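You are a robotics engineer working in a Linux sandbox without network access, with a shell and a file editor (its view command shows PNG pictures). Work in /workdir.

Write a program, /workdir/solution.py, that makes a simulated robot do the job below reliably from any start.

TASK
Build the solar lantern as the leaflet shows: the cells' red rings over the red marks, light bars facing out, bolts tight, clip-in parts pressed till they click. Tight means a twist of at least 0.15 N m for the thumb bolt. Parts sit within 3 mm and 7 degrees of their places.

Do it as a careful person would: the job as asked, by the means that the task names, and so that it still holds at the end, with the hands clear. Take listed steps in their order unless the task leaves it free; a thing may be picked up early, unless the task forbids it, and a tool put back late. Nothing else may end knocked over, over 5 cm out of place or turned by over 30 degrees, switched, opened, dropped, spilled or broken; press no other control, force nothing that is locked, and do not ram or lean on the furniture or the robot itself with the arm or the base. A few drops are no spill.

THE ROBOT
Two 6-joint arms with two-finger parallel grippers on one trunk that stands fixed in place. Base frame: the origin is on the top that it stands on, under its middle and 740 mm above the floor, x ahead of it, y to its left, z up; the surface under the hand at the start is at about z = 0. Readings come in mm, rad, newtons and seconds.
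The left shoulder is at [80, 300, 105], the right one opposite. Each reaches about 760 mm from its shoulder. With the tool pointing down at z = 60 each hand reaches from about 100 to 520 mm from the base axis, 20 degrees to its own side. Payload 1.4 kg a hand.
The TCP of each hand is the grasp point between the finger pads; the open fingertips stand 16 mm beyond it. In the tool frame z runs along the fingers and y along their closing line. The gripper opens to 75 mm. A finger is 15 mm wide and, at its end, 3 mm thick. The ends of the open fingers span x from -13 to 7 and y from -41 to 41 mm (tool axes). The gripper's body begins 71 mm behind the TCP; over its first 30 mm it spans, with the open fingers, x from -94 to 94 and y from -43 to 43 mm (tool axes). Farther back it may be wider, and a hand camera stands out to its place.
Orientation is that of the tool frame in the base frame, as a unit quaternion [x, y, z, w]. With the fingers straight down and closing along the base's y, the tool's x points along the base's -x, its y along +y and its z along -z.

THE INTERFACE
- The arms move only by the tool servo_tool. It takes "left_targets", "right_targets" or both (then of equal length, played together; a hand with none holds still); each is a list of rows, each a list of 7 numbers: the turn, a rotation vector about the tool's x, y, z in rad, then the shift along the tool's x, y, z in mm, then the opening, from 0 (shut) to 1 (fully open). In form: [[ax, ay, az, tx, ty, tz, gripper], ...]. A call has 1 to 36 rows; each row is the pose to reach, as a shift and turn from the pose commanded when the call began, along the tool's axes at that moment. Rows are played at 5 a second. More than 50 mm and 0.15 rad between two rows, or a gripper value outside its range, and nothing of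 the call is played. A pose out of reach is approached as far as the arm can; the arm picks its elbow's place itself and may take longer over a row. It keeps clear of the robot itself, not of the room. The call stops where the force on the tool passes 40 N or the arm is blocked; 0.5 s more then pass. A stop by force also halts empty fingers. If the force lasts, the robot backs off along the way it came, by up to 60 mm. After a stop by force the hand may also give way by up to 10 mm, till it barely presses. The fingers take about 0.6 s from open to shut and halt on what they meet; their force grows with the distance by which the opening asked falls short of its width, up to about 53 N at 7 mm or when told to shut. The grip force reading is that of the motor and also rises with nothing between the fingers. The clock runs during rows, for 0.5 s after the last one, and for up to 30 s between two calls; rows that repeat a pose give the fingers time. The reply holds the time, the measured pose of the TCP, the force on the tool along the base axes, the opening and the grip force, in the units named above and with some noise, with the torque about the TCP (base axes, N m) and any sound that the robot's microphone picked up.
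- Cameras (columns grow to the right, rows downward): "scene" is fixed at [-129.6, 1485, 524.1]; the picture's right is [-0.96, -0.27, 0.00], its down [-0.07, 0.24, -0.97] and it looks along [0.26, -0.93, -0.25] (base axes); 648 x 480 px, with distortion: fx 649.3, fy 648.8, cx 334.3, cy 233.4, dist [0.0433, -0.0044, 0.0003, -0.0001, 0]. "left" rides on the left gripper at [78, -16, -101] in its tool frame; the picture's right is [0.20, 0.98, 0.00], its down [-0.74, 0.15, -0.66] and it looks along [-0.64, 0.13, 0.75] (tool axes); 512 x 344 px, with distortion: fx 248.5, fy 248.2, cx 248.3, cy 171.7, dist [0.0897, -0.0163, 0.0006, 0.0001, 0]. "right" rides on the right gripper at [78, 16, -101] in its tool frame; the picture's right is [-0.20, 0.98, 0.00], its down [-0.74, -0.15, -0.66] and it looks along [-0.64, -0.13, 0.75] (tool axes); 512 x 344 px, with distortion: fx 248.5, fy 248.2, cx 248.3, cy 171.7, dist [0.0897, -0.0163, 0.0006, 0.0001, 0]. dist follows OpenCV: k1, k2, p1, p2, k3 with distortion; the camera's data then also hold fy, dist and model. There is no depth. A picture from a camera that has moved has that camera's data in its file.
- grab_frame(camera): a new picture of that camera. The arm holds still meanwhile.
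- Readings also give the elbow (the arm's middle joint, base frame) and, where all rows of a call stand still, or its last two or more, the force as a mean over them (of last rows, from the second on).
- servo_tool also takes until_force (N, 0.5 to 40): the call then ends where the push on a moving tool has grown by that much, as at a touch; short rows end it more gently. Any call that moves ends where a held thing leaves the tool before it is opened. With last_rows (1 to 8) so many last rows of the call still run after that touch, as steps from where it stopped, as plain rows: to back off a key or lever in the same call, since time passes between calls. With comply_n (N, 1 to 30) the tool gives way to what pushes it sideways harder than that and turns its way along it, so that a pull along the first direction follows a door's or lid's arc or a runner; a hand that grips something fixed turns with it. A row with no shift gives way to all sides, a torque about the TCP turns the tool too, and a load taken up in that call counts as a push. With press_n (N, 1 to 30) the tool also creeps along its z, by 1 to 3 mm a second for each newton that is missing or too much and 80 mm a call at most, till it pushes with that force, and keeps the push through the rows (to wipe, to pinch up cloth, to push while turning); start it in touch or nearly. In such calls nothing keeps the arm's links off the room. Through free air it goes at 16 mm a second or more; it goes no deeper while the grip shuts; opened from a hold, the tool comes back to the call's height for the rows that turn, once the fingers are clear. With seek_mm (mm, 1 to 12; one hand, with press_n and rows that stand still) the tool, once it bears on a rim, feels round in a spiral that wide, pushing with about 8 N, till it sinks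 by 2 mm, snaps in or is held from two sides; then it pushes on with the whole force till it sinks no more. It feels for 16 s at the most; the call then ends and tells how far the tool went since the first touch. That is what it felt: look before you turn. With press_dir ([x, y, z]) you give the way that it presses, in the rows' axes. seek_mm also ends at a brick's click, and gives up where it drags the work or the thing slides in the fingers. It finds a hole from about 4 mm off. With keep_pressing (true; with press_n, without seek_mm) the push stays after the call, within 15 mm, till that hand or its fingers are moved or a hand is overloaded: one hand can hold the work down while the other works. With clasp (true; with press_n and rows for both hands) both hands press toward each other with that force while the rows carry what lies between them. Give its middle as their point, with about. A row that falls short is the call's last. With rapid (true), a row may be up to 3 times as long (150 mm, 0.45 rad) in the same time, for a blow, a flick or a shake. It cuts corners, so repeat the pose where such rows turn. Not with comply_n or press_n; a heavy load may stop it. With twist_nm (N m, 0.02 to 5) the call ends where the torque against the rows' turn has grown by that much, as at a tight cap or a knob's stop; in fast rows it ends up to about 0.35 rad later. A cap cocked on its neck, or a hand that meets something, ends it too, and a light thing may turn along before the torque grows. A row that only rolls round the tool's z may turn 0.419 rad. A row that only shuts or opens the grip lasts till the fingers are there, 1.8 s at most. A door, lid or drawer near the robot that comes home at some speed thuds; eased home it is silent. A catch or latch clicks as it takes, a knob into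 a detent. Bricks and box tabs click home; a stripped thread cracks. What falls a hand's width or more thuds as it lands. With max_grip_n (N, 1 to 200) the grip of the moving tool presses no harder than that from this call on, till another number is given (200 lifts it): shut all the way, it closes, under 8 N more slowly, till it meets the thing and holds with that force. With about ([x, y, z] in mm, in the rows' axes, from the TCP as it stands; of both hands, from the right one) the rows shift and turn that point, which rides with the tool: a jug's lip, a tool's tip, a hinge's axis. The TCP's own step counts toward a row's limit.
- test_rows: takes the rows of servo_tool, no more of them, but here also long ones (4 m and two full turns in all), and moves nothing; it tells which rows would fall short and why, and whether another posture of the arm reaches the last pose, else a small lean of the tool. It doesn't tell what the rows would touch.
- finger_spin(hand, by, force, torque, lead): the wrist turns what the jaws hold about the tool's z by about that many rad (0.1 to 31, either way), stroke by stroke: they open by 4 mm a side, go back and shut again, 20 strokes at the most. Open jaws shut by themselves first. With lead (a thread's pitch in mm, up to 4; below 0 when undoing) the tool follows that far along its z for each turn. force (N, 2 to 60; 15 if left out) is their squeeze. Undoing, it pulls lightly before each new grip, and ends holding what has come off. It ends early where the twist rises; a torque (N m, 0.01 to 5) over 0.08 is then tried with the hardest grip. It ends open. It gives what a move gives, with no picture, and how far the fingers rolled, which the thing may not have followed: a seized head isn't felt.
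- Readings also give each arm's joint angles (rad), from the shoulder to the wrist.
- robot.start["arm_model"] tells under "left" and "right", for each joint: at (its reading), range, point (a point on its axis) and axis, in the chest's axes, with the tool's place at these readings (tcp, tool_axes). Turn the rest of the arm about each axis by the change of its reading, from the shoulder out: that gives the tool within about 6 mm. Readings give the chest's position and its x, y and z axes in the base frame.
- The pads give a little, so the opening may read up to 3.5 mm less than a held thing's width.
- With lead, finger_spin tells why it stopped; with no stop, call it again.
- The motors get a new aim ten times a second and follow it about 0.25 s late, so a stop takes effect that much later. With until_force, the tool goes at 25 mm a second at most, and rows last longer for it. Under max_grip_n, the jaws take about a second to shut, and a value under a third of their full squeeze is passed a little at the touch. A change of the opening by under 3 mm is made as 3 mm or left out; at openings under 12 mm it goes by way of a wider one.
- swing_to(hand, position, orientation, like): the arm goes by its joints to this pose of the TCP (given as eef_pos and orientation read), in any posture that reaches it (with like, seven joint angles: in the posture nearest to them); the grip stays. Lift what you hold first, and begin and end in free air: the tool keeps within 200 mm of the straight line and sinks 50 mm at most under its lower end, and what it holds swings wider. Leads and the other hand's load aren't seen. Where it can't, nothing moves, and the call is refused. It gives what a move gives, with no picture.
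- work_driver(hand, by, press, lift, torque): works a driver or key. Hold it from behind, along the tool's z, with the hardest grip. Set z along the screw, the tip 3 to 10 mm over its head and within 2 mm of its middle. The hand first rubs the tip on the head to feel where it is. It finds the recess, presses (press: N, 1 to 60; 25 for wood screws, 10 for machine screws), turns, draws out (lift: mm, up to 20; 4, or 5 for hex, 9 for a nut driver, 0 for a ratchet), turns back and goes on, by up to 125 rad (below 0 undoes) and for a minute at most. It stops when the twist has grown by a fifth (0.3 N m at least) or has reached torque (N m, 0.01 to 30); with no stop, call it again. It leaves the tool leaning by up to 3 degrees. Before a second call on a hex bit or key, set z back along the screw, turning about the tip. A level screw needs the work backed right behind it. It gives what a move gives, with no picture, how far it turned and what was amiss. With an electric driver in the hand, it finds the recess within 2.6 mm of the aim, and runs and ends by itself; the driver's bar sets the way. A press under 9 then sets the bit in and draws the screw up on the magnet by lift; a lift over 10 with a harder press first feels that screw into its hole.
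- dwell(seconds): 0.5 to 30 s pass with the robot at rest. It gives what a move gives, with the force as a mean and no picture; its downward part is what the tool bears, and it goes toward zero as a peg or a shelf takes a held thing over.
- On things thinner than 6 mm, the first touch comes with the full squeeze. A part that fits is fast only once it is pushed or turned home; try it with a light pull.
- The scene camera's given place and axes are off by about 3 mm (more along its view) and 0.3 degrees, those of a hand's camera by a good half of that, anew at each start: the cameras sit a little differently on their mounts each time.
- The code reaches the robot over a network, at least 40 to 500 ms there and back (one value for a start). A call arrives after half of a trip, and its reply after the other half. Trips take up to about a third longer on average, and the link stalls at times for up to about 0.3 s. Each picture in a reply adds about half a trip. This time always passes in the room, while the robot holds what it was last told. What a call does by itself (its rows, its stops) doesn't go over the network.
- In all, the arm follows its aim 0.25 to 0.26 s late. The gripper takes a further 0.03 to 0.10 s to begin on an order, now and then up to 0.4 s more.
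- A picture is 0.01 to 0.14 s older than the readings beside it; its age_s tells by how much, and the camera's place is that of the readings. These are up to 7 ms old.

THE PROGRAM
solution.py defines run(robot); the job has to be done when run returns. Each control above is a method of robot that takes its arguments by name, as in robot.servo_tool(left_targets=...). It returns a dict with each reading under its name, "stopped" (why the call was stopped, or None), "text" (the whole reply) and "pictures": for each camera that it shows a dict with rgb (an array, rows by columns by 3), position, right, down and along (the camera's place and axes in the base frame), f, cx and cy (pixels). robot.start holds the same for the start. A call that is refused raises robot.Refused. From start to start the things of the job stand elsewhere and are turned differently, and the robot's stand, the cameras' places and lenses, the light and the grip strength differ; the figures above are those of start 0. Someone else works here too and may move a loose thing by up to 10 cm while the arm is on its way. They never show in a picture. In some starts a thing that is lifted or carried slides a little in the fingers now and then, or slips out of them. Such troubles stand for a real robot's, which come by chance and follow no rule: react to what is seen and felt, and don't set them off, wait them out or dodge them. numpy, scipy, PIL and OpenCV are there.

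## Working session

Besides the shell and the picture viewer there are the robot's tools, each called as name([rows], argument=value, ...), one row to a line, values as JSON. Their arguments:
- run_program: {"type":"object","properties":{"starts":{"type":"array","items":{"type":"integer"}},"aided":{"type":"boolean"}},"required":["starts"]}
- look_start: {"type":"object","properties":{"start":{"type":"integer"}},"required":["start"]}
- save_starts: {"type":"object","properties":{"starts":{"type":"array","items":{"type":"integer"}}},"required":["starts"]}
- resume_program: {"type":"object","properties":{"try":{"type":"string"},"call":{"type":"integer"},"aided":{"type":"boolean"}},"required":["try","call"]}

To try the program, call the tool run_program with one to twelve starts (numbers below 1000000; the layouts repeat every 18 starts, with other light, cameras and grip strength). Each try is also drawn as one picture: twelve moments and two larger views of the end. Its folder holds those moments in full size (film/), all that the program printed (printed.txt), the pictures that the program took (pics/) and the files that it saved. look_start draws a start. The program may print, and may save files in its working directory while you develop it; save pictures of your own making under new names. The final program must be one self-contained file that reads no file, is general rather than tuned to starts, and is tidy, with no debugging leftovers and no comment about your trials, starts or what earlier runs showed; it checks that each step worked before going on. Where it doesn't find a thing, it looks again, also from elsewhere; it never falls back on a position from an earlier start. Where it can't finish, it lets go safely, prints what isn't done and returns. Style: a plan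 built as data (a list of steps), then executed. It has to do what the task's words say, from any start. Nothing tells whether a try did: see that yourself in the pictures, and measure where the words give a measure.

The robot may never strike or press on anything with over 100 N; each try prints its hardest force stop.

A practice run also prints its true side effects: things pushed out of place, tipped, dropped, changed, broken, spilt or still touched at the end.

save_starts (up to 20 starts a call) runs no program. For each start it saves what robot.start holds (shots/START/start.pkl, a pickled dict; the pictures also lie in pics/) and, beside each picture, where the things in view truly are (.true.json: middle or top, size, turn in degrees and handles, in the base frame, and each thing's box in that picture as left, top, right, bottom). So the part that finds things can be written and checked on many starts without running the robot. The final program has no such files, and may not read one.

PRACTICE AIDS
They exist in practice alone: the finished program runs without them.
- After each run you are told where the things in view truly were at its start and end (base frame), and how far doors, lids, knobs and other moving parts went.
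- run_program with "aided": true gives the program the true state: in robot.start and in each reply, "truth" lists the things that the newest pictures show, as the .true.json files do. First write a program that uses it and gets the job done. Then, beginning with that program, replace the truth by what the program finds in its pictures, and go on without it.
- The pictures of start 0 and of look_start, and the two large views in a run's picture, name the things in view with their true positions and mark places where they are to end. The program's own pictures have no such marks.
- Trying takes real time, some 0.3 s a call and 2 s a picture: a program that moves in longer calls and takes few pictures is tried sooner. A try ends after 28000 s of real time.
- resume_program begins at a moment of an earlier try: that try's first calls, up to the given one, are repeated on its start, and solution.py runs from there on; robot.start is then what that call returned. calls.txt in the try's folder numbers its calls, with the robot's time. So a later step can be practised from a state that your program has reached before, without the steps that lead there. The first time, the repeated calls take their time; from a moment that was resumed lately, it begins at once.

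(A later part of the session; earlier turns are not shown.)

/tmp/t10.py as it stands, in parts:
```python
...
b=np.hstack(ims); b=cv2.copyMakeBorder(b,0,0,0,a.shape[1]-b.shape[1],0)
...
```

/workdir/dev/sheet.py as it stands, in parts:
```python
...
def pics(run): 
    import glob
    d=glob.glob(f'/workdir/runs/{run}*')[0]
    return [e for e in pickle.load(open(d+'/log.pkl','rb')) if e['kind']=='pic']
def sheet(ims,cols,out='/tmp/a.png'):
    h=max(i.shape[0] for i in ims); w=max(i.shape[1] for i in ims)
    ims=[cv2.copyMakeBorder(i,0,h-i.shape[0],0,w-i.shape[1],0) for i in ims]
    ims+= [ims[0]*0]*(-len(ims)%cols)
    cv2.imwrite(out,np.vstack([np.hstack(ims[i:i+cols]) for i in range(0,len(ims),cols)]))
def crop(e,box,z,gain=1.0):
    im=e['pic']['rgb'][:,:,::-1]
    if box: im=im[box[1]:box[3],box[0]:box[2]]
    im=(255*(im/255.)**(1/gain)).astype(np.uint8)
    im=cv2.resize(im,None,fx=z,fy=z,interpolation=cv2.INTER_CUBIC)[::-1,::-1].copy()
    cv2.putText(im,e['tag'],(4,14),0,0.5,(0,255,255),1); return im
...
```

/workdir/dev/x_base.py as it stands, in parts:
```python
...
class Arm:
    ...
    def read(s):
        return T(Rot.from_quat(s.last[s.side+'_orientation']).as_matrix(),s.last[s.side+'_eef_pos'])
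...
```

```bash
cd /workdir; cat dev/tools.py dev/m1.py dev/x_base.py dev/sheet.py; cat solution.py | tail -60; ls /tmp/*.pkl /tmp/*.py
```

```text
import glob,pickle,sys,time,json
for f in sorted(glob.glob('/workdir/src/[1-3]*.py')): exec(compile(open(f).read(),f,'exec'))
np.set_printoptions(precision=2,suppress=True,linewidth=170)
sys.path.insert(0,'/workdir/dev')
from sheet import pics,sheet
def campose(p): 
    R=np.c_[p['right'],p['down'],p['along']]; u,_,v=np.linalg.svd(R); return pose(u@v,p['position'])
def draw(pic,cam,scene,nums=None,z=3,box=None,gain=1.2,tag='',res=False):
    O=[Outline(pic,cam,scene,k,2.0) for k in (nums if nums is not None else range(len(scene)))]
    allp=np.vstack([o.pixels for o in O])
    if box is None:
        box=(0,0,*pic.size) if not len(allp) else np.r_[np.maximum(allp.min(0)-10,0),np.minimum(allp.max(0)+10,pic.size)].astype(int)
    if z>50: z=min(z/(box[2]-box[0]),0.75*z/(box[3]-box[1]))
    im=(255*(pic.rgb[box[1]:box[3],box[0]:box[2],::-1]/255)**(1/gain)).astype(np.uint8)
    im=cv2.resize(im,None,fx=z,fy=z,interpolation=cv2.INTER_CUBIC)
    for o in O:
        for p in o.pixels:
            q=(p-box[:2]+0.5)*z-0.5
            cv2.circle(im,tuple(int(v) for v in np.rint(q*16)),12,(255,0,255),-1,cv2.LINE_AA,4)
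    im=im[::-1,::-1].copy(); cv2.putText(im,tag,(4,14),0,0.5,(0,255,255),1); return im
def render(pic,cam,scene):
    u=np.stack(np.meshgrid(np.arange(pic.size[0]),np.arange(pic.size[1])),-1).reshape(-1,2)
    d,c,o=trace(scene,cam[:3,3],pic.rays(u)@cam[:3,:3].T)
    return c.reshape(pic.size[1],pic.size[0],3)[:,:,::-1].clip(0,255).astype(np.uint8)
def coarse(pic,cam,scene,k,R=40,blur=2.0):
    "turn the camera so that thing k fits best"
    o=Outline(pic,cam,scene,k,4.0); c=o.pixels.mean(0); best=None
    g=np.stack(np.meshgrid(*[np.arange(-R,R+1,2)]*2),-1).reshape(-1,1,2)
    for a in (-6,-3,0,3,6):
        p=(o.pixels-c)@turn([0,0,a*DEG])[:2,:2].T+c
        s=o.agreement(p+g,blur).mean(1); i=s.argmax()
        if best is None or s[i]>best[0]: best=(s[i],p+g[i])
    Rm=Rotation.align_vectors(pic.rays(o.pixels),pic.rays(best[1]))[0].as_matrix()
    return cam@pose(Rm),best[0]
def refine(pic,cam,scene,ks,sig=(6,6,6,.05,.05,.05),reaches=(6,4,3,2,2)):
    cam0=cam
    for reach in reaches:
        O=[(k,Outline(pic,cam,scene,k).prepare()) for k in ks]; O=[(k,o) for k,o in O if len(o)>5]
        M=[]
        for k,o in O:
            off,st=o.measure(o.pixels,reach); M.append((o.pixels+off[:,None]*o.normals,o.weights(st)))
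        for it in range(6):
            H=np.diag(1/np.array(sig)**2); b=H@twist_of(inv(cam)@cam0); rs=[]
            for (k,o),(tgt,w) in zip(O,M):
                seen=inv(cam)@scene[k][1]; px,J=o.jacobian(seen); J=-J@adjoint(inv(seen))
                r=((tgt-px)*o.normals).sum(1); s=max(0.4,reach/(it+2)); ww=w/(1+(r/s)**2)**2
                H+=(J.T*ww)@J; b+=J.T@(ww*r); rs.append(r[w>0])
            cam=cam@step_of(np.linalg.solve(H,b))
    rs=np.concatenate(rs)
    return cam,H,np.median(np.abs(rs)),(np.abs(rs)<0.7).sum()/sum(len(o) for k,o in O)
def ortho(pic,cam,place,z,xr,yr,s=8,gain=1.3,plane='xy'):
    X,Y=np.meshgrid(np.arange(xr[0],xr[1],1/s),np.arange(yr[1],yr[0],-1/s))
    P=np.stack({'xy':[X,Y,X*0+z],'xz':[X,X*0+z,Y],'yz':[X*0+z,X,Y]}[plane],-1)
    im=lookup(pic.rgb,pic.project(apply(inv(cam)@place,P)),cv2.INTER_CUBIC)[:,:,::-1]
    im=(255*(im.clip(0,255)/255)**(1/gain)).astype(np.uint8).copy()
    for x in range(int(np.ceil(xr[0]/10))*10,int(xr[1]),10):
        cv2.putText(im,str(x),(int((x-xr[0])*s)-8,12),0,0.4,(0,255,255),1)
        for y in range(int(np.ceil(yr[0]/10))*10,int(yr[1]),10):
            cv2.drawMarker(im,(int((x-xr[0])*s),int((yr[1]-y)*s)),(255,0,255),0,7)
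            cv2.putText(im,str(y),(0,int((yr[1]-y)*s)+4),0,0.4,(0,255,255),1)
    return im
import scipy.linalg
LO=np.array([-2.583,-1.536,0.035,-1.536,0.035,-2.059]); HI=np.array([3.019,2.059,3.054,1.536,3.107,2.059])
def xfk(side,q):
    s={'left':-1.,'right':1.}[side]; d=np.degrees(q)
    F1=shift(60,-300*s,105)@rot_z(s*d[0]); F2=F1@shift(20)@rot_y(d[1]); F3=F2@shift(0,0,264)@rot_y(d[2]-90)
    F4=F3@shift(245,0,60)@rot_y(d[3]); F5=F4@shift(74)@rot_z(-s*(d[4]-90)); F6=F5@rot_x(s*d[5])
    F=[F1,F2,F3,F4,F5,F6]; ax=[s*EZ,EY,EY,EY,-s*EZ,s*EX]
    S=np.array([adjoint(f)@np.r_[0,0,0,a] for f,a in zip(F,ax)]).T
    return F6@shift(166.3,0,-44)@rot_y(90),S,F
def bundle(views,build,par,free,objs,osig,camprior,reaches=(4,3,2,2),extra=None,verbose=True):
    """views: dicts pic, cam, (cam0); objs: list of [shape name, pose]; osig: prior sigma (6) per object; camprior sigma 6"""
    free=list(free); nP,nO,nV=len(free),len(objs),len(views)
    obj0=[o[1].copy() for o in objs]; par0=dict(par)
    for v in views: v.setdefault('cam0',v['cam'].copy())
    for reach in reaches:
        S=build(par); dS=[build({**par,k:par[k]+0.01}) for k in free]
        obs=[]
        for vi,v in enumerate(views):
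            scene=[(S[n],p) for n,p in objs]+(extra(v) if extra else [])
            for k in range(nO):
                c=apply(inv(v['cam'])@objs[k][1],S[objs[k][0]].middle)
                if c[2]<30 or norm(c)>v.get('far',330) or not v['pic'].shows(v['pic'].project(c),-70) or objs[k][0] in v.get('skip',()): continue
                o=Outline(v['pic'],v['cam'],scene,k)
                if len(o)<8: continue
                o.prepare()
                if len(o)<8: continue
                off,st=o.measure(o.pixels,reach)
                D=np.zeros((len(o),3,nP)); pc=o.edge//100
                for j in range(nP):
                    for q in np.unique(pc):
                        a,b=S[objs[k][0]].pieces[q],dS[j][objs[k][0]].pieces[q]
                        if np.array_equal(a.frame,b.frame) and np.array_equal(a.half,b.half) and a.radius==b.radius: continue
                        D[pc==q,:,j]=(b.points_at(o.marks[pc==q])-o.points[pc==q])*100
                obs.append((vi,k,o,o.pixels+off[:,None]*o.normals,o.weights(st),D,o.points.copy()))
        p0=np.array([par[k] for k in free]); dp=np.zeros(nP)
        for it in range(6):
            n=nP+6*nO+6*nV; H=np.zeros((n,n)); b=np.zeros(n); stat={}
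            H[:nP,:nP]=np.eye(nP)/9; b[:nP]=(np.array([par0[k] for k in free])-p0-dp)/9
            for k in range(nO):
                i=slice(nP+6*k,nP+6*k+6); W=np.diag(1/np.array(osig[k])**2); H[i,i]+=W; b[i]+=W@twist_of(inv(objs[k][1])@obj0[k])
            for vi,v in enumerate(views):
                i=slice(nP+6*nO+6*vi,nP+6*nO+6*vi+6); W=v.get('W',np.diag(1/np.array(camprior)**2)); H[i,i]+=W; b[i]+=W@twist_of(inv(v['cam'])@v['cam0']); v['H']=np.zeros((6,6))
            for vi,k,o,tgt,w,D,X in obs:
                v=views[vi]; o.points=X+D@dp; seen=inv(v['cam'])@objs[k][1]; px,J=o.jacobian(seen)
                r=((tgt-px)*o.normals).sum(1); s=max(0.5,reach/(it+2)); ww=w/(1+(r/s)**2)**2
                Jc=-J@adjoint(inv(seen)); JJ=np.c_[np.einsum('pa,paj->pj',J[:,:3],D),J,Jc]
                i=np.r_[np.arange(nP),nP+6*k+np.arange(6),nP+6*nO+6*vi+np.arange(6)]
                H[np.ix_(i,i)]+=(JJ.T*ww)@JJ; b[i]+=JJ.T@(ww*r); v['H']+=(Jc.T*ww)@Jc
                stat.setdefault(objs[k][0],[]).append(np.where(w>0,r,9))
            x=np.linalg.solve(H,b); dp+=x[:nP]
            for k in range(nO): objs[k][1]=objs[k][1]@step_of(x[nP+6*k:nP+6*k+6])
            for vi,v in enumerate(views): v['cam']=v['cam']@step_of(x[nP+6*nO+6*vi:][:6])
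        for j,k in enumerate(free): par[k]=p0[j]+dp[j]
    sd=np.sqrt(np.diag(np.linalg.inv(H)))
    if verbose:
        print({k:(round(float(np.median(np.abs(np.concatenate(r)))),2),round(float((np.abs(np.concatenate(r))<0.6).mean()),2)) for k,r in stat.items()})
        print(', '.join(f'{k}={par[k]:.2f}~{sd[j]:.2f}' for j,k in enumerate(free)))
    return obs
from scipy.optimize import least_squares
def simple_cam(e,th):
    M=xfk(e['side'],e['q']+th[:6])[0]
    return shift(*th[6:9])@M@inv(e['read'])@campose(e['pic'])
def fit_simple(views,th=None):
    def f(th):
        r=[th[:6]/.05,th[6:]/4]
        for v in views:
            W=np.linalg.inv(np.linalg.inv(v['H']+np.eye(6)*1e-6)+np.diag([1,1,1,.005,.005,.005])**2)
            r.append(np.linalg.cholesky(W).T@twist_of(inv(v['cam'])@simple_cam(v['e'],th)))
        return np.concatenate(r)
    th=least_squares(f,np.zeros(9) if th is None else th,loss='soft_l1').x
    print('dq',th[:6]/DEG,'t',th[6:]); return th
PAR=dict(dH=24,dr=12,dd=43,dz=27,pg=10,so=20,si=15,sz=32,sb=24,sx=60,sh=6,px=-38,pl=6,pw=13,hx=38,hd=7.5,pz=39,
 rr=12,rl=68,rw=45,rd=1.5,rhx=42,rhd=7.5,rbx=60,rbd=6,rpx=22,rpl=6,rpw=8,rH=16,
 fH=14,fr=12,cx=-9,cl=67,cy=10.5,cw=19,cz=5,bx=38,bl=23,bw=41,bz=12,bo=11,bi=5.5,bt=20,bux=60,mx=17,ml=12,mw=16,tw=8,tz=14)
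def build(p):
    p=type('P',(),p); S={}
    S['deck']=Shape(Prism('green',140,56,0,p.dH,p.dr,holes=[Prism('grey',p.pl,p.pw,p.dH-7,30,x=p.px,light=.4),rod('dark',p.hd,-1,30,x=p.hx)]+[rod('green',p.sh,-1,30,x=s*p.sx,light=.25) for s in(-1,1)]),
      rod('white',p.dd,p.dH,p.dz),Prism('brass',p.pg,p.pg,p.dz,p.pz),*[rod('green',p.so,p.dH,p.sz,x=s*p.sx,holes=[rod('green',p.si,10,40,x=s*p.sx,light=.6)]) for s in(-1,1)])
    S['roof']=Shape(Prism('green',140,56,0,p.rH,p.rr,holes=[Prism('green',p.rl,p.rw,p.rH-p.rd,20,light=.85)]+[rod('green',d,-1,20,x=s*x,light=.25) for s in(-1,1) for x,d in((p.rhx,p.rhd),(p.rbx,p.rbd))]),
      *[Prism('copper',p.rpl,p.rpw,13,p.rH-p.rd+.1,x=s*p.rpx) for s in(-1,1)])
    S['foot']=Shape(Prism('black',140,56,0,p.fH,p.fr,holes=[Prism('black',p.cl,p.cw,p.cz,20,x=p.cx,y=s*p.cy,light=.75) for s in(-1,1)]+[Prism('black',p.bl,p.bw,p.bz,20,x=p.bx,light=.85)]),
      *[rod('brass',p.bo,p.fH,p.bt,x=s*p.bux,holes=[rod('dark',p.bi,10,25,x=s*p.bux)]) for s in(-1,1)],
      *[Prism('red',p.ml,p.mw,1,p.cz+.2,x=p.mx,y=s*p.cy) for s in(-1,1)],
      *[Prism('steel',1,p.tw,p.cz,p.tz,x=p.cx+e*(p.cl/2-.3),y=s*p.cy) for s in(-1,1) for e in(-1,1)])
    return S
PAR2=dict(tL=190,tW=128,tH=14,tr=4,tcx=-53,tcy=-45,tcy2=-9,tcl=67,tcw=19,thx=43,thy=38,thd=7.5,tsx=70,tsy=-31,
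 cell_l=65,cell_d=18,ring0=17.5,ring1=27.5, bT=1.6,pot=12,potz=9,shaft=6, panL=66,panW=44,panT=3,
 kL=170,kW=40,kH=25,qL=200,qW=50,qH=45,qx=0,barw=12,bart=3,strip=7,stripz=49,pil=14,pili=6.5,head=22,headh=14,shank=5,
 hL=96,hT=12,hH=36,hB=10,hleg=10,hpin=7,hpz=8,hr=6, sH=8,sl=13,sw=5.5, discz=9,discp=42,gi=43,go=49,kd=16,
 ci=10.5,ct=17,cs=12.6,cw2=15.6,cd=12.5,co=14.5,cg=7,cfl=2)
build1=build
def build(p):
    S=build1(p); p=type('P',(),p)
    S['tray']=Shape(Prism('tray',p.tL,p.tW,0,p.tH,p.tr,holes=[Prism('dark',p.tcl,p.tcw,7,20,x=p.tcx,y=y,light=3) for y in(p.tcy,p.tcy2)]+[rod('dark',p.thd,3,20,x=p.thx+s*42,y=p.thy,light=3) for s in(-1,1)]+[Prism('dark',6,13.5,3,20,x=p.tsx,y=p.tsy,light=3)]))
    X=rot_y(90)
    S['cell']=Shape(rod('purple',p.cell_d,-p.cell_l/2,p.cell_l/2,frame=X),rod('red',p.cell_d+.1,p.ring0,p.ring1,frame=X))
    S['board']=Shape(Prism('blue',22,40,0,p.bT),Prism('steel',p.pot,p.pot,p.bT,p.potz,light=1.15),rod('steel',p.shaft,p.potz,34),*[Prism('black',7,7,p.bT,p.bT+1.2,x=-4*s,y=13*s) for s in(-1,1)])
    S['panel']=Shape(Prism('navy',p.panL,p.panW,0,p.panT))
    S['brack']=Shape(Prism('grey',p.kL,p.kW,0,p.kH,3))
    S['prack']=Shape(Prism('grey',p.qL,p.qW,0,p.qH,3))
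    S['bar']=Shape(Prism('steel',p.barw,p.bart,0,52),Prism('amber',p.strip,.2,3,p.stripz,y=-p.bart/2))
    S['pillar']=Shape(rod('yellow',p.pil,0,88,holes=[rod('yellow',p.pili,-1,90,light=.3)]))
    S['bolt']=Shape(rod('black',p.head,140-p.headh,140),rod('steel',p.shank,0,140-p.headh,light=.8))
    U=rot_x(90)
    S['handle']=Shape(Prism('yellow',p.hL,p.hH+20,-p.hT/2,p.hT/2,p.hr,y=p.hH/2-10,frame=U,holes=[Prism('yellow',p.hL-2*p.hleg,p.hH-p.hB+20,-20,20,2,y=(p.hH-p.hB)/2-10,frame=U),Prism('yellow',120,30,-30,0)]),*[rod('yellow',p.hpin,-p.hpz,0,x=s*42) for s in(-1,1)])
    S['stopper']=Shape(Prism('red',12,20,14-p.sH,14),Prism('red',p.sw,p.sl,0,14-p.sH))
    S['disc']=Shape(rod('steel',49,p.discz,17),rod('steel',p.discp,0,p.discz))
    S['globe']=Shape(rod('glass',p.go,0,74,holes=[rod('glass',p.gi,-1,75)]))
    S['knob']=Shape(rod('black',p.kd,0,15))
    sl=[rot_z(90*k) for k in range(4)]
    S['core']=Shape(Prism('steel',p.ct,p.ct,0,38,holes=[Prism('dark',p.ci,p.ci,-1,39,light=3)]),*[Prism('steel',p.cw2,p.co-p.ct/2,0,38,y=(p.co+p.ct/2)/2,frame=f,holes=[Prism('steel',p.cs,p.cd-p.ct/2+.01,p.cfl,39,y=(p.cd+p.ct/2)/2,frame=f,light=.7),Prism('steel',p.cg,6,p.cfl,39,y=p.cd+2,frame=f,light=.7)]) for f in sl])
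    return S
import numpy as np, cv2, pickle, json, time
from scipy.spatial.transform import Rotation as Rot
np.set_printoptions(precision=2,suppress=True,linewidth=170)
def rotv(v): return cv2.Rodrigues(np.asarray(v,float))[0]
def logr(R): return Rot.from_matrix(R).as_rotvec()
def Rx(d): return rotv([np.radians(d),0,0])
def Ry(d): return rotv([0,np.radians(d),0])
def Rz(d): return rotv([0,0,np.radians(d)])
def T(R=np.eye(3),p=(0,0,0)):
    M=np.eye(4); M[:3,:3]=R; M[:3,3]=p; return M
def inv(M): return T(M[:3,:3].T,-M[:3,:3].T@M[:3,3])
DOWN=np.diag([-1.,1.,-1.])
LO=np.array([-2.583,-1.536,0.035,-1.536,0.035,-2.059]); HI=np.array([3.019,2.059,3.054,1.536,3.107,2.059])
SG={'left':-1.,'right':1.}
def fk(side,q,frames=False):
    s=SG[side]; d=np.degrees(q)
    F1=T(Rz(s*d[0]),(60,-300*s,105))
    F2=F1@T(Ry(d[1]),(20,0,0))
    F3=F2@T(Ry(d[2]-90),(0,0,264))
    F4=F3@T(Ry(d[3]),(245,0,60))
    F5=F4@T(Rz(-s*(d[4]-90)),(74,0,0))
    F6=F5@T(Rx(s*d[5]))
    Tt=F6@T(Ry(90),(166.3,0,-44))
    return (Tt,[F1,F2,F3,F4,F5,F6]) if frames else Tt
def ik(side,M):
    s=SG[side]; R=M[:3,:3]
    W=M[:3,3]-R@np.array([44,0,166.3])-np.array([60,-300*s,105])
    a=np.arctan2(W[1],W[0]); R1=Rz(np.degrees(a)).T@R; z=R1[:,2]
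    b=np.arcsin(np.clip(z[1],-1,1)); phi=np.arctan2(-z[2],z[0])
    if phi<-2: phi+=2*np.pi
    R6=(Ry(np.degrees(phi))@Rz(np.degrees(b))).T@R1@Ry(-90)
    c=np.arctan2(R6[2,1],R6[1,1])
    r=np.hypot(W[0],W[1])-20-74*np.cos(phi); h=W[2]+74*np.sin(phi)
    L1,L2=264,np.hypot(245,60); D=np.hypot(r,h)
    ce=(D*D-L1*L1-L2*L2)/(2*L1*L2)
    if abs(ce)>1: return None
    e=np.arccos(ce); q2=np.arctan2(r,h)-np.arctan2(L2*np.sin(e),L1+L2*ce)
    q3=e+np.arctan2(60,245)
    return np.array([s*a,q2,q3,phi-q2-(q3-np.pi/2),np.pi/2-s*b,s*c])
def margin(side,M):
    q=ik(side,M)
    return -9 if q is None else min((q-LO).min(),(HI-q).min())
def cam_in_tool(side):
    m=1 if side=='left' else -1
    al=np.array([-78,16*m,101-10.]); 
    return None
class Arm:
    def __init__(s,robot,side,log):
        s.r=robot; s.side=side; s.last=robot.start; s.log=log
        s.cmd=s.read(); s.g=1.0
        p=robot.start['pictures'][side]
        s.TC=inv(s.cmd)@T(np.c_[p['right'],p['down'],p['along']],p['position'])
    def read(s):
        return T(Rot.from_quat(s.last[s.side+'_orientation']).as_matrix(),s.last[s.side+'_eef_pos'])
    def q(s): return np.array(s.last[s.side+'_joint angles'])[[0,1,3,4,5,6]]
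    def play(s,poses,g=None,say=True,**kw):
        g=s.g if g is None else g
        while poses:
            part,poses=poses[:36],poses[36:]
            rows=[]
            for M in part:
                D=inv(s.cmd)@M; rows.append([float(x) for x in np.r_[logr(D[:3,:3]),D[:3,3],g]])
            s.last=s.r.servo_tool(**{s.side+'_targets':rows},**kw)
            s.cmd=part[-1]; s.g=g
            extra=[l for l in s.last['text'].split('\n') if not l.startswith(('time','left_','right_','chest')) and 'joints allow' not in l]
            m=s.read()
            if say: print(s.side,'cmd',s.cmd[:3,3],'err',m[:3,3]-s.cmd[:3,3],'rot',np.degrees(logr(m[:3,:3]@s.cmd[:3,:3].T)),'F',s.last[s.side+'_contact_force'],'w',s.last[s.side+'_gripper_width'],s.last['stopped'],extra)
            s.log.append(dict(kind='move',side=s.side,cmd=s.cmd,read=m,q=s.q(),F=s.last[s.side+'_contact_force'],t=s.last['time']))
            if s.last['stopped'] or any('out of reach' in l for l in extra):
                s.cmd=m; break
        return s.last
    def line(s,M,g=None,step=30,turn=0.12,hold=1,**kw):
        rv=logr(s.cmd[:3,:3].T@M[:3,:3]); t=M[:3,3]-s.cmd[:3,3]
        n=int(max(1,np.ceil(np.linalg.norm(t)/step),np.ceil(np.linalg.norm(rv)/turn)))
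        P=[T(s.cmd[:3,:3]@rotv(rv*i/n),s.cmd[:3,3]+t*i/n) for i in range(1,n+1)]
        return s.play(P+[P[-1]]*hold,g,**kw)
    def joint(s,M,g=None,hold=1,**kw):
        q0,q1=ik(s.side,s.cmd),ik(s.side,M)
        assert margin(s.side,M)>0,(M,q1)
        for n in range(1,200):
            P=[fk(s.side,q0+(q1-q0)*i/n) for i in range(n+1)]
            if all(np.linalg.norm(a[:3,3]-b[:3,3])<35 and np.linalg.norm(logr(a[:3,:3].T@b[:3,:3]))<0.13 for a,b in zip(P,P[1:])): break
        return s.play(P[1:]+[P[-1]]*hold,g,**kw)
    def shot(s,tag='',cam=None):
        r=s.r.grab_frame(camera=cam or s.side); p=r['pictures'][cam or s.side]
        s.log.append(dict(kind='pic',tag=tag,side=s.side,cam=cam or s.side,pic=p,read=s.read(),q=s.q(),w=s.last[s.side+'_gripper_width'],truth=r.get('truth')))
        return r
    def view(s,X,dist,az,el,px=(0,-0.35),minz=60):
        """tool pose whose camera sees X from azimuth az (direction of looking), el deg below horizontal"""
        best=None
        for roll in range(-60,61,10):
            d=np.array([px[0],px[1],1.]); d/=np.linalg.norm(d)
            Rc0=rotv(np.cross(d,[0,0,1])/max(1e-9,np.linalg.norm(np.cross(d,[0,0,1])))*np.arccos(d[2]))
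            Rl=Rz(az)@Ry(-(90-el))@np.array([[0,1,0],[1,0,0],[0,0,-1.]])@Rz(roll)
            C=T(Rl@Rc0,np.array(X)-dist*Rl[:,2]); M=C@inv(s.TC)
            low=min((M@np.array([x,y,z,1]))[2] for x,y,z in[(0,41,16),(0,-41,16),(94,43,-71),(94,-43,-71),(-94,43,-71),(-94,-43,-71)])
            if margin(s.side,M)>0.04 and low>minz:
                c=abs(roll)
                if best is None or c<best[0]: best=(c,M)
        return None if best is None else best[1]
import pickle,sys,numpy as np,cv2
def pics(run): 
    import glob
    d=glob.glob(f'/workdir/runs/{run}*')[0]
    return [e for e in pickle.load(open(d+'/log.pkl','rb')) if e['kind']=='pic']
def sheet(ims,cols,out='/tmp/a.png'):
    h=max(i.shape[0] for i in ims); w=max(i.shape[1] for i in ims)
    ims=[cv2.copyMakeBorder(i,0,h-i.shape[0],0,w-i.shape[1],0) for i in ims]
    ims+= [ims[0]*0]*(-len(ims)%cols)
    cv2.imwrite(out,np.vstack([np.hstack(ims[i:i+cols]) for i in range(0,len(ims),cols)]))
def crop(e,box,z,gain=1.0):
    im=e['pic']['rgb'][:,:,::-1]
    if box: im=im[box[1]:box[3],box[0]:box[2]]
    im=(255*(im/255.)**(1/gain)).astype(np.uint8)
    im=cv2.resize(im,None,fx=z,fy=z,interpolation=cv2.INTER_CUBIC)[::-1,::-1].copy()
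    cv2.putText(im,e['tag'],(4,14),0,0.5,(0,255,255),1); return im
if __name__=='__main__':
    run,pre=sys.argv[1:3]; box=eval(sys.argv[3]); z=float(sys.argv[4]); cols=int(sys.argv[5]); gain=float(sys.argv[6]) if len(sys.argv)>6 else 1
    sheet([crop(e,box,z,gain) for e in pics(run) if e['tag'].startswith(tuple(pre.split(',')))],cols)
            if say: print(s.side,'cmd',s.cmd[:3,3],'err',m[:3,3]-s.cmd[:3,3],'rot',np.degrees(logr(m[:3,:3]@s.cmd[:3,:3].T)),'F',s.last[s.side+'_contact_force'],'w',s.last[s.side+'_gripper_width'],s.last['stopped'],extra)
            s.log.append(dict(kind='move',side=s.side,cmd=s.cmd,read=m,q=s.q(),F=s.last[s.side+'_contact_force'],t=s.last['time']))
            if s.last['stopped'] or any('out of reach' in l for l in extra):
                s.cmd=m; break
        return s.last
    def line(s,M,g=None,step=30,turn=0.12,hold=1,**kw):
        rv=logr(s.cmd[:3,:3].T@M[:3,:3]); t=M[:3,3]-s.cmd[:3,3]
        n=int(max(1,np.ceil(np.linalg.norm(t)/step),np.ceil(np.linalg.norm(rv)/turn)))
        P=[T(s.cmd[:3,:3]@rotv(rv*i/n),s.cmd[:3,3]+t*i/n) for i in range(1,n+1)]
        return s.play(P+[P[-1]]*hold,g,**kw)
    def joint(s,M,g=None,hold=1,**kw):
        q0,q1=ik(s.side,s.cmd),ik(s.side,M)
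        assert margin(s.side,M)>0,(M,q1)
        for n in range(1,200):
            P=[fk(s.side,q0+(q1-q0)*i/n) for i in range(n+1)]
            if all(np.linalg.norm(a[:3,3]-b[:3,3])<35 and np.linalg.norm(logr(a[:3,:3].T@b[:3,:3]))<0.13 for a,b in zip(P,P[1:])): break
        return s.play(P[1:]+[P[-1]]*hold,g,**kw)
    def shot(s,tag='',cam=None):
        r=s.r.grab_frame(camera=cam or s.side); p=r['pictures'][cam or s.side]
        s.log.append(dict(kind='pic',tag=tag,side=s.side,cam=cam or s.side,pic=p,read=s.read(),q=s.q(),w=s.last[s.side+'_gripper_width'],truth=r.get('truth')))
        return r
    def view(s,X,dist,az,el,px=(0,-0.35),minz=60):
        """tool pose whose camera sees X from azimuth az (direction of looking), el deg below horizontal"""
        best=None
        for roll in range(-60,61,10):
            d=np.array([px[0],px[1],1.]); d/=np.linalg.norm(d)
            Rc0=rotv(np.cross(d,[0,0,1])/max(1e-9,np.linalg.norm(np.cross(d,[0,0,1])))*np.arccos(d[2]))
            Rl=Rz(az)@Ry(-(90-el))@np.array([[0,1,0],[1,0,0],[0,0,-1.]])@Rz(roll)
            C=T(Rl@Rc0,np.array(X)-dist*Rl[:,2]); M=C@inv(s.TC)
            low=min((M@np.array([x,y,z,1]))[2] for x,y,z in[(0,41,16),(0,-41,16),(94,43,-71),(94,-43,-71),(-94,43,-71),(-94,-43,-71)])
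            if margin(s.side,M)>0.04 and low>minz:
                c=abs(roll)
                if best is None or c<best[0]: best=(c,M)
        return None if best is None else best[1]
def run(robot):
    log=[]; rng=np.random.default_rng(0)
    L=Arm(robot,'left',log)
    def rec(tag):
        log[-1].update(tag=tag,raw={k:v for k,v in L.last.items() if k not in('pictures','truth')})
    try:
        M=T(Rz(-20)@DOWN,[330,150,100]); L.line(M,0.0,say=False); q0=ik('left',M); rec('s')
        for k in list(range(1,11))+list(range(9,-11,-1))+list(range(-9,1)):
            L.play([fk('left',q0+np.radians(0.2*k))],say=False); rec('ramp')
        for i in range(4):
            L.play([L.cmd]*10,say=False); rec('wait')
        for i in range(16):
            L.line(fk('left',q0+np.radians(rng.normal(0,[1,1,5,10][i%4],6)).clip(-.12,.12)),say=False,hold=i//8*3); rec('rand')
        M=T(Rz(10)@DOWN,[345,255,40]); L.line(T(Rz(10)@DOWN,[345,255,100]),say=False); L.line(M,say=False); rec('p'); L.shot('free')
        for z in list(range(26,-16,-3))+list(range(-10,30,4)):
            L.line(T(M[:3,:3],[345,255,z]),say=False); rec('press')
            if L.last['stopped']: print(L.last['text']); break
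            if z in(26,14,5,-4,-13): L.shot(f'press{z}')
        L.line(M,say=False); rec('p')
        L.line(T(M[:3,:3],[345,255,0]),step=3,until_force=5); rec('until'); print(L.last['text'])
        L.play([L.cmd]*3,say=False); rec('after')
        L.play([L.cmd]*10,press_n=15); rec('pressn'); print(L.last['text'])
        L.play([L.cmd]*3,say=False); rec('after')
        L.line(M); rec('p')
    finally:
        pickle.dump(log,open('log.pkl','wb'))
/tmp/b1.pkl
/tmp/b2.pkl
/tmp/b3.pkl
/tmp/b4.pkl
/tmp/b5.pkl
/tmp/c004.pkl
/tmp/kin.py
/tmp/lay.py
/tmp/ov.py
/tmp/t1.py
/tmp/t10.py
/tmp/t2.py
/tmp/t3.py
/tmp/t4.py
/tmp/t5.py
/tmp/t6.py
/tmp/t7.py
/tmp/t8.py
/tmp/t9.py
```

View /workdir/start0/pics/000_scene.png

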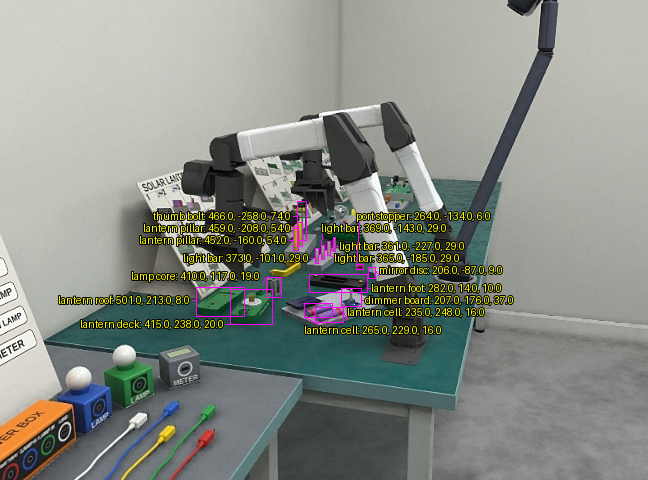

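View /workdir/start0/pics/000_left.png

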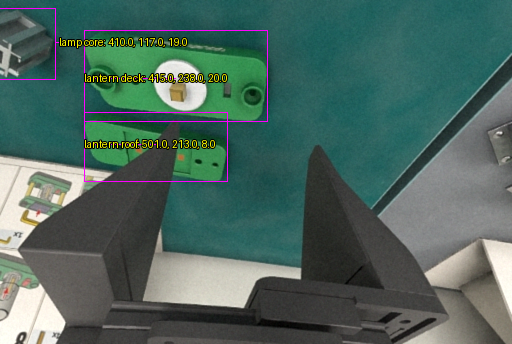

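View /workdir/start0/pics/000_right.png

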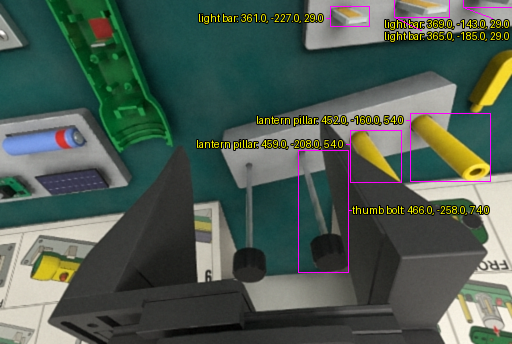

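```bash
cd /workdir; cp /tmp/b5.pkl dev/; cat /tmp/t10.py; python3 -c "
import sys; sys.path.insert(0,'dev')
from sheet import *
for r in ('002','003','004','005','006','007'):
    try: print(r,[e['tag'] for e in pics(r)])
    except Exception as e: print(r,e)
"; cat shots/0/pics/*scene.true.json | head -c 2500
```

```text
exec(open('/workdir/dev/tools.py').read())
par,th,thr,objs,osig,L,R=pickle.load(open('/tmp/b5.pkl','rb'))
E={e['tag']:e for e in pics('006')}; ims=[]
for t,pl,z in(('hand_100_-60','xz',None),('hand_100_60','xz',None),('hand_100_0','yz',-3)):
    e=E[t]; c=simple_cam(e,thr); Tl=shift(*th[6:])@xfk('left',e['otherq']+th[:6])[0]; eye=(inv(Tl)@c)[:3,3]; print(eye)
    if z is None: z=np.sign(eye[1])*11.3
    ims.append(ortho(Picture(e['pic']),c,Tl@rot_x(180),-z if pl=='xz' else z,(-115,45) if pl=='xz' else(-60,60),(-25,115),4,1.7,pl))
a=np.hstack(ims)
st=[pickle.load(open(f'/workdir/shots/{s}/start.pkl','rb')) for s in (0,6,9,12)]
ims=[cv2.resize(E[t]['pic']['rgb'][100:,:,::-1],None,fx=1.14,fy=1.14) for t in('grip_0.5','grip_0.1','grip_0')]
b=np.hstack(ims); b=cv2.copyMakeBorder(b,0,0,0,a.shape[1]-b.shape[1],0)
c=np.hstack([cv2.resize(d['pictures']['left']['rgb'][135:175,295:339,::-1],None,fx=5,fy=5,interpolation=cv2.INTER_CUBIC) for d in st]+[cv2.resize(d['pictures']['right']['rgb'][135:175,160:204,::-1],None,fx=5,fy=5,interpolation=cv2.INTER_CUBIC) for d in st])
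c[::50,:]=255; c[:,::55]=255
cv2.imwrite('/tmp/a.png',np.vstack([a,b,c]))
002 [Errno 2] No such file or directory: '/workdir/runs/002_start1/log.pkl'
003 [Errno 2] No such file or directory: '/workdir/runs/003_start0/log.pkl'
004 ['foot_-110_65', 'foot_-60_65', 'foot_-10_70', 'foot_50_65', 'foot_-30_45', 'deck_-110_65', 'deck_-60_65', 'deck_-10_70', 'deck_50_65', 'deck_-30_45', 'roof_-110_65', 'roof_-60_65', 'roof_-10_70', 'roof_50_65', 'roof_-30_45', 'tray_-110_65', 'tray_-60_65', 'tray_-10_70', 'tray_50_65', 'tray_-30_45', 'board_-110_65', 'board_-60_65', 'board_-10_70', 'board_50_65', 'board_-30_45', 'core_-110_65', 'core_-60_65', 'core_-10_70', 'core_50_65', 'core_-30_45']
005 ['over_[350, -50, 0]_70', 'over_[350, -50, 0]_0', 'over_[400, -300, 0]_70', 'over_[400, -300, 0]_0', 'over_[400, -300, 0]_-70', 'rack_60_65', 'rack_-50_65', 'rack_10_40', 'pill_60_65', 'pill_10_65', 'pill_-50_65', 'pill_10_40', 'bars_110_60', 'bars_60_65', 'bars_10_65', 'bars_-50_65', 'bars_10_40', 'handle_110_60', 'handle_60_65', 'handle_10_65', 'handle_-50_65', 'handle_10_40', 'stop_110_60', 'stop_60_65', 'stop_10_65', 'stop_-50_65', 'stop_10_40', 'disc_110_60', 'disc_60_65', 'disc_10_65', 'disc_-50_65', 'disc_10_40']
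006 ['foot_140_60', 'foot_100_70', 'foot_55_60', 'foot_10_70', 'foot_-40_60', 'foot_55_40', 'foot_90_45', 'foot_20_45', 'handle_110_65', 'handle_60_65', 'handle_10_60', 'handle_40_40', 'bars_100_60', 'bars_20_60', 'bars_-50_60', 'globe_130_60', 'globe_70_70', 'globe_30_50', 'globe_-30_60', 'globe_50_35', 'knob_150_60', 'knob_110_70', 'knob_75_50', 'knob_20_60', 'tray_-120_60', 'tray_-60_65', 'tray_0_65', 'tray_60_60', 'tray_-30_45', 'panel_-120_60', 'panel_-50_65', 'panel_50_60', 'panel_-30_35', 'core_-110_60', 'core_-70_65', 'core_-29_50', 'core_20_60', 'core_60_60', 'deck_-110_60', 'deck_-50_45', 'deck_0_35', 'deck_60_50', 'deck_100_60', 'hyst_0_1', 'hyst_0_-1', 'hyst_1_1', 'hyst_1_-1', 'hyst_2_1', 'hyst_2_-1', 'hyst_3_1', 'hyst_3_-1', 'hyst_4_1', 'hyst_4_-1', 'hyst_5_1', 'hyst_5_-1', 'grip_0.75', 'grip_0.5', 'grip_0.25', 'grip_0.1', 'grip_0', 'hand_100_0', 'hand_100_60', 'hand_100_-60', 'hand_100_-105', 'hand_60_0', 'hand_60_60', 'hand_60_-60', 'hand_60_-105']
007 ['free', 'press26', 'press14', 'press5', 'press-4', 'press-13', 'press14', 'press26']
{"time_s": 0.0, "things": [{"name": "lantern foot", "centre": [282.0, 14.0, 10.0], "size": [140.0, 56.0, 20.0], "yaw": 174.0, "tilt": 0, "foot_top_z": [0.0, 20.0], "box": [309, 274, 367, 292]}, {"name": "dimmer board", "centre": [207.0, 176.0, 37.0], "size": [22.0, 40.0, 34.0], "yaw": -122.0, "tilt": 0, "foot_top_z": [20.0, 54.0], "box": [341, 288, 361, 306]}, {"name": "lantern deck", "centre": [415.0, 238.0, 20.0], "size": [140.0, 56.0, 39.0], "yaw": -84.0, "tilt": 0, "foot_top_z": [0.0, 39.0], "box": [230, 289, 272, 324]}, {"name": "lamp core", "centre": [410.0, 117.0, 19.0], "size": [29.0, 29.0, 38.0], "yaw": -119.0, "tilt": 0, "foot_top_z": [0.0, 38.0], "box": [266, 277, 281, 297]}, {"name": "light bar", "centre": [373.0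, -101.0, 29.0], "size": [12.0, 3.0, 52.0], "yaw": -95.0, "tilt": 0, "foot_top_z": [3.0, 55.0], "box": [315, 248, 318, 263]}, {"name": "light bar", "centre": [369.0, -143.0, 29.0], "size": [12.0, 3.0, 52.0], "yaw": -95.0, "tilt": 0, "foot_top_z": [3.0, 55.0], "box": [321, 245, 324, 259]}, {"name": "light bar", "centre": [365.0, -185.0, 29.0], "size": [12.0, 3.0, 52.0], "yaw": -95.0, "tilt": 0, "foot_top_z": [3.0, 55.0], "box": [327, 241, 330, 255]}, {"name": "light bar", "centre": [361.0, -227.0, 29.0], "size": [12.0, 3.0, 52.0], "yaw": -95.0, "tilt": 0, "foot_top_z": [3.0, 55.0], "box": [333, 237, 335, 251]}, {"name": "mirror disc", "centre": [206.0, -87.0, 9.0], "size": [49.0, 49.0, 17.0], "yaw": -91.0, "tilt": 0, "foot_top_z": [0.0, 17.0], "box": [368, 267, 375, 278]}, {"name": "lantern pillar", "centre": [452.0, -160.0, 54.0], "size": [14.0, 14.0, 88.0], "yaw": -83.0, "tilt": 0, "foot_top_z": [10.0, 98.0], "box": [293, 226, 298, 250]}, {"name": "lantern pillar", "centre": [459.0, -208.0, 54.0], "size": [14.0, 14.0, 88.0], "yaw": -83.0, "tilt": 0, "foot_top_z": [10.0, 98.0], "box": [297, 222, 302, 246]}, {"name": "lantern roof", "centre": [501.0, 213.0, 8.0], "size": [140.0, 56.0, 16.0], "yaw": -92.0, "tilt": 0, "foot_top_z": [0.0, 16.0], "box": [196, 287, 244, 316]}, {"name": "lantern cell", "centre": [235.0, 248.0, 16.0], "size": [65.0, 18.0, 18.0], "yaw": -122.0, "tilt": 11, "foot_top_z": [5.0, 27.0], "box": [315, 307, 343, 322]}, {"name": "lantern cell", "centre": [265.0, 229.0, 16.0], "size": [65.0, 18.0, 18.0], "yaw": 58.0, "tilt": 11, "foot_top_z": [5.0, 27.0], "box": [304, 303, 332, 317]}, {"name": "port stopper", "centre": [264.0, -134.0, 6.0], "size": [12.0, 20.0, 14.0], "yaw": 24.0, "tilt": 90, "foot_top_z": [0.0, 12.0], "
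```

```bash
cd /workdir; ls runs/002_start1/pics runs/003_start0/pics | head -60; cat runs/007_start0/printed.txt | tail -30 | cut -c1-600
```

```text
runs/002_start1/pics:
000_left.json
000_left.png
000_right.json
000_right.png
000_scene.json
000_scene.png

runs/003_start0/pics:
000_left.json
000_left.png
000_right.json
000_right.png
000_scene.json
000_scene.png
004_left.json
004_left.png
007_left.json
007_left.png
009_left.json
009_left.png
right_joint angles: [0.007, 0.445, 0.0, 1.285, 1.424, 1.564, 0.009]
right_elbow: [192.9, -299.0, 342.9]
left joints allow a turn about the tool's z of: [2.443, -1.745]
chest position: [-0.0, -0.0, 104.9]
chest axes: [[1.0, 0.0, 0.0], [0.0, 1.0, 0.0], [0.0, 0.0, 1.0]]
stopped in row 13 (left hand): the force on the tool changed by as much as was asked; the commanded pose now lies on the row's line, as far along as the tool got
left cmd [344.8 255.3  16.1] err [ 0.8 -0.1 -0.6] rot [-0.21 -0.25 -0.  ] F [2.0, 0.4, 15.3] w 0.0 None []
time: 113.5
left_eef_pos: [345.6, 255.2, 15.5]
left_orientation: [-0.087, 0.996, -0.001, 0.004]
left_contact_force: [2.0, 0.4, 15.3]
left_mean force: [2.1, 0.04, 12.63]
left_torque: [0.03, 0.02, 0.02]
left_gripper_width: 0.0
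left_grip_force: 40.7
left_joint angles: [0.113, 0.3, 0.0, 1.923, 0.909, 1.573, 0.288]
left_elbow: [157.0, 289.0, 357.1]
right_eef_pos: [397.8, -295.5, 124.3]
right_orientation: [0.001, 1.0, 0.003, -0.006]
right_contact_force: [0.4, 0.5, 0.1]
right_mean force: [0.06, -0.05, -0.05]
right_torque: [-0.02, 0.01, -0.01]
right_gripper_width: 75.0
right_grip_force: 0.0
right_joint angles: [0.007, 0.445, 0.0, 1.285, 1.424, 1.564, 0.009]
right_elbow: [192.9, -299.0, 342.9]
left joints allow a turn about the tool's z of: [2.443, -1.745]
chest position: [-0.0, -0.0, 104.9]
chest axes: [[1.0, 0.0, 0.0002], [0.0, 1.0, 0.0001], [-0.0002, -0.0001, 1.0]]
left cmd [345. 255.  40.] err [ -3.1   0.5 -23.2] rot [ 0.08  0.35 -0.02] F [-1.7, -0.7, 0.1] w 0.0 None []
```

```bash
cd /workdir; python3 - <<'E'
import cv2,glob,numpy as np
fs=sorted(glob.glob('runs/003_start0/pics/0*left.png')+glob.glob('runs/003_start0/pics/0*right.png'))
print(fs)
ims=[cv2.resize(cv2.imread(f)[::-1,::-1],None,fx=0.8,fy=0.8) for f in fs]
ims+= [ims[0]*0]*(-len(ims)%4)
cv2.imwrite('/tmp/a.png',np.vstack([np.hstack(ims[i:i+4]) for i in range(0,len(ims),4)]))
E
ls pics; ls runs/003_start0 runs/003_start0/film
```

```text
['runs/003_start0/pics/000_left.png', 'runs/003_start0/pics/000_right.png', 'runs/003_start0/pics/004_left.png', 'runs/003_start0/pics/007_left.png', 'runs/003_start0/pics/009_left.png']
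runs/003_start0:
calls.txt
film
film.png
pics
printed.txt
solution.py

runs/003_start0/film:
00_0s.png
01_0s.png
02_0s.png
03_6s.png
04_6s.png
05_6s.png
06_6s.png
07_6s.png
08_6s.png
09_9s.png
10_9s.png
11_9s.png
```

View /tmp/a.png

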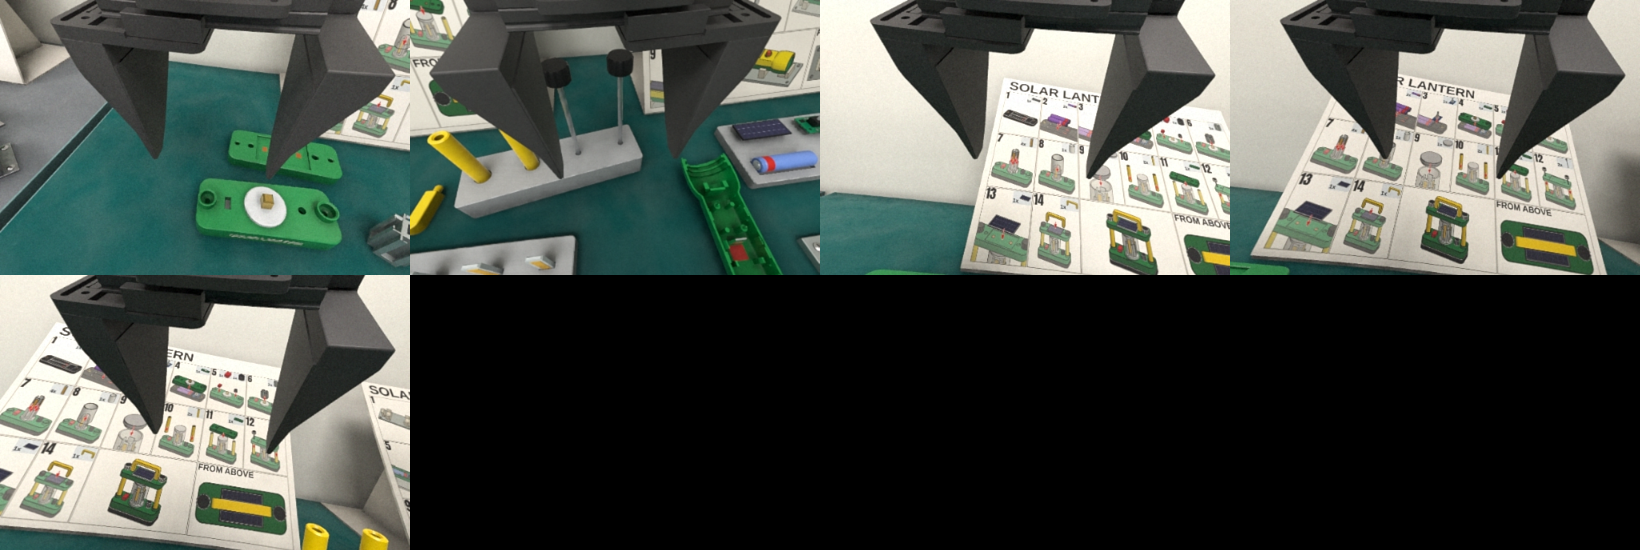

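View /workdir/runs/007_start0/film.png

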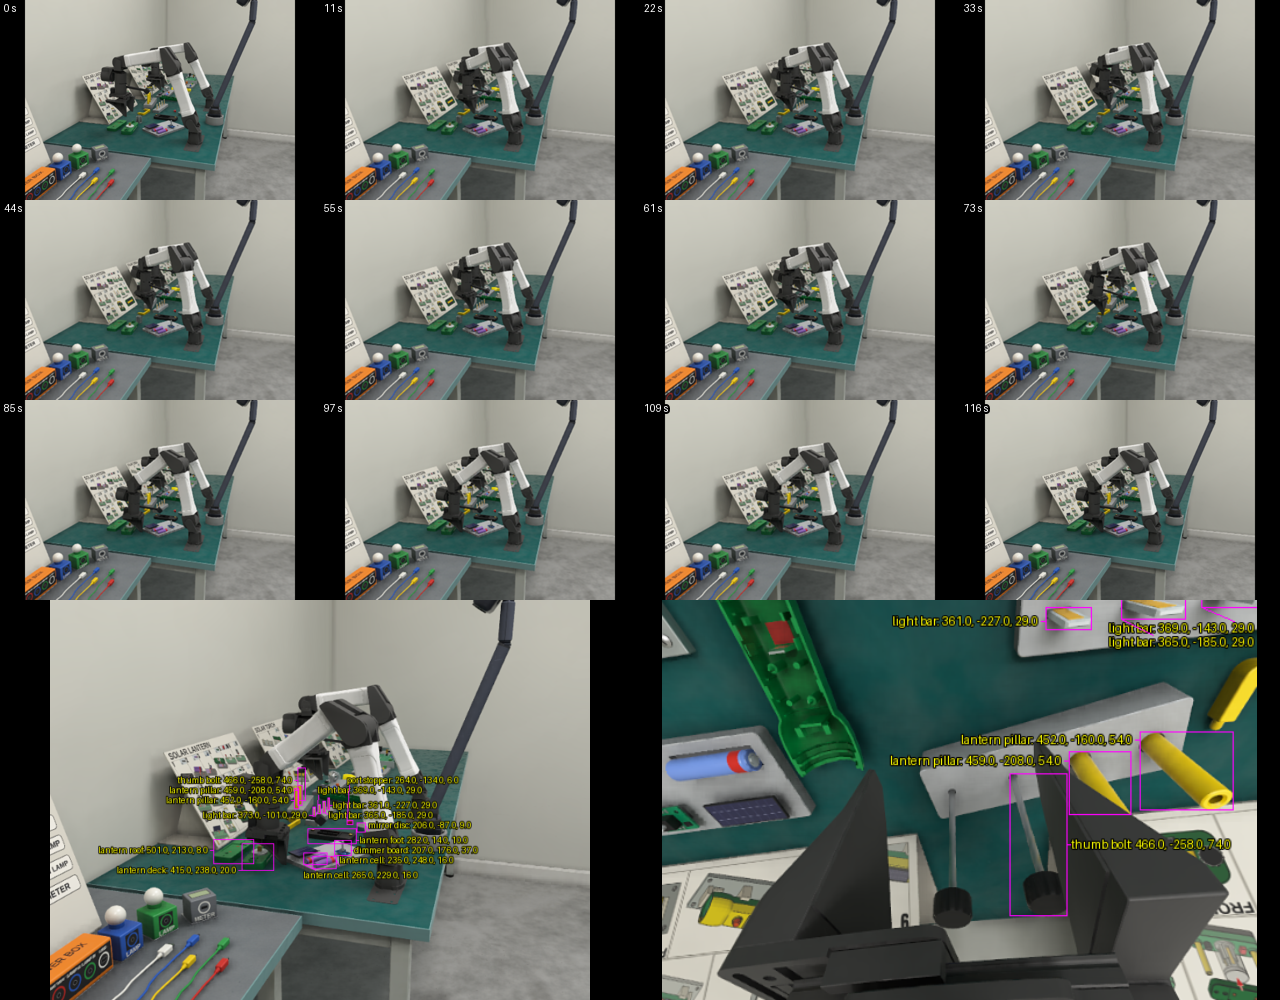

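```bash
cd /workdir; python3 /tmp/t10.py; python3 - <<'E'
exec(open('/workdir/dev/tools.py').read())
from sheet import crop
E={e['tag']:e for e in pics('006')}
sheet([crop(E[t],(0,0,512,260),1.1,1.8) for t in ('hand_100_0', 'hand_100_60', 'hand_100_-60', 'hand_100_-105', 'hand_60_0', 'hand_60_60', 'hand_60_-60', 'hand_60_-105')],3,'/tmp/b.png')
print([ (t,E[t].get('otherw'),E[t]['w'],E[t]['side']) for t in E if t.startswith(('hand','grip'))], E['hand_100_0'].keys())
E
```

```text
[ -63.39 -225.99   25.61]
[-162.59  162.04   25.98]
[-222.89  -61.85   24.47]
[('handle_110_65', None, 75.0, 'right'), ('handle_60_65', None, 75.0, 'right'), ('handle_10_60', None, 75.0, 'right'), ('handle_40_40', None, 75.0, 'right'), ('grip_0.75', None, 56.0, 'left'), ('grip_0.5', None, 38.0, 'left'), ('grip_0.25', None, 19.0, 'left'), ('grip_0.1', None, 8.0, 'left'), ('grip_0', None, 0.0, 'left'), ('hand_100_0', None, 75.0, 'right'), ('hand_100_60', None, 75.0, 'right'), ('hand_100_-60', None, 75.0, 'right'), ('hand_100_-105', None, 75.0, 'right'), ('hand_60_0', None, 75.0, 'right'), ('hand_60_60', None, 75.0, 'right'), ('hand_60_-60', None, 75.0, 'right'), ('hand_60_-105', None, 75.0, 'right')] dict_keys(['kind', 'tag', 'side', 'cam', 'pic', 'read', 'q', 'w', 'truth', 'other', 'otherq'])
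```

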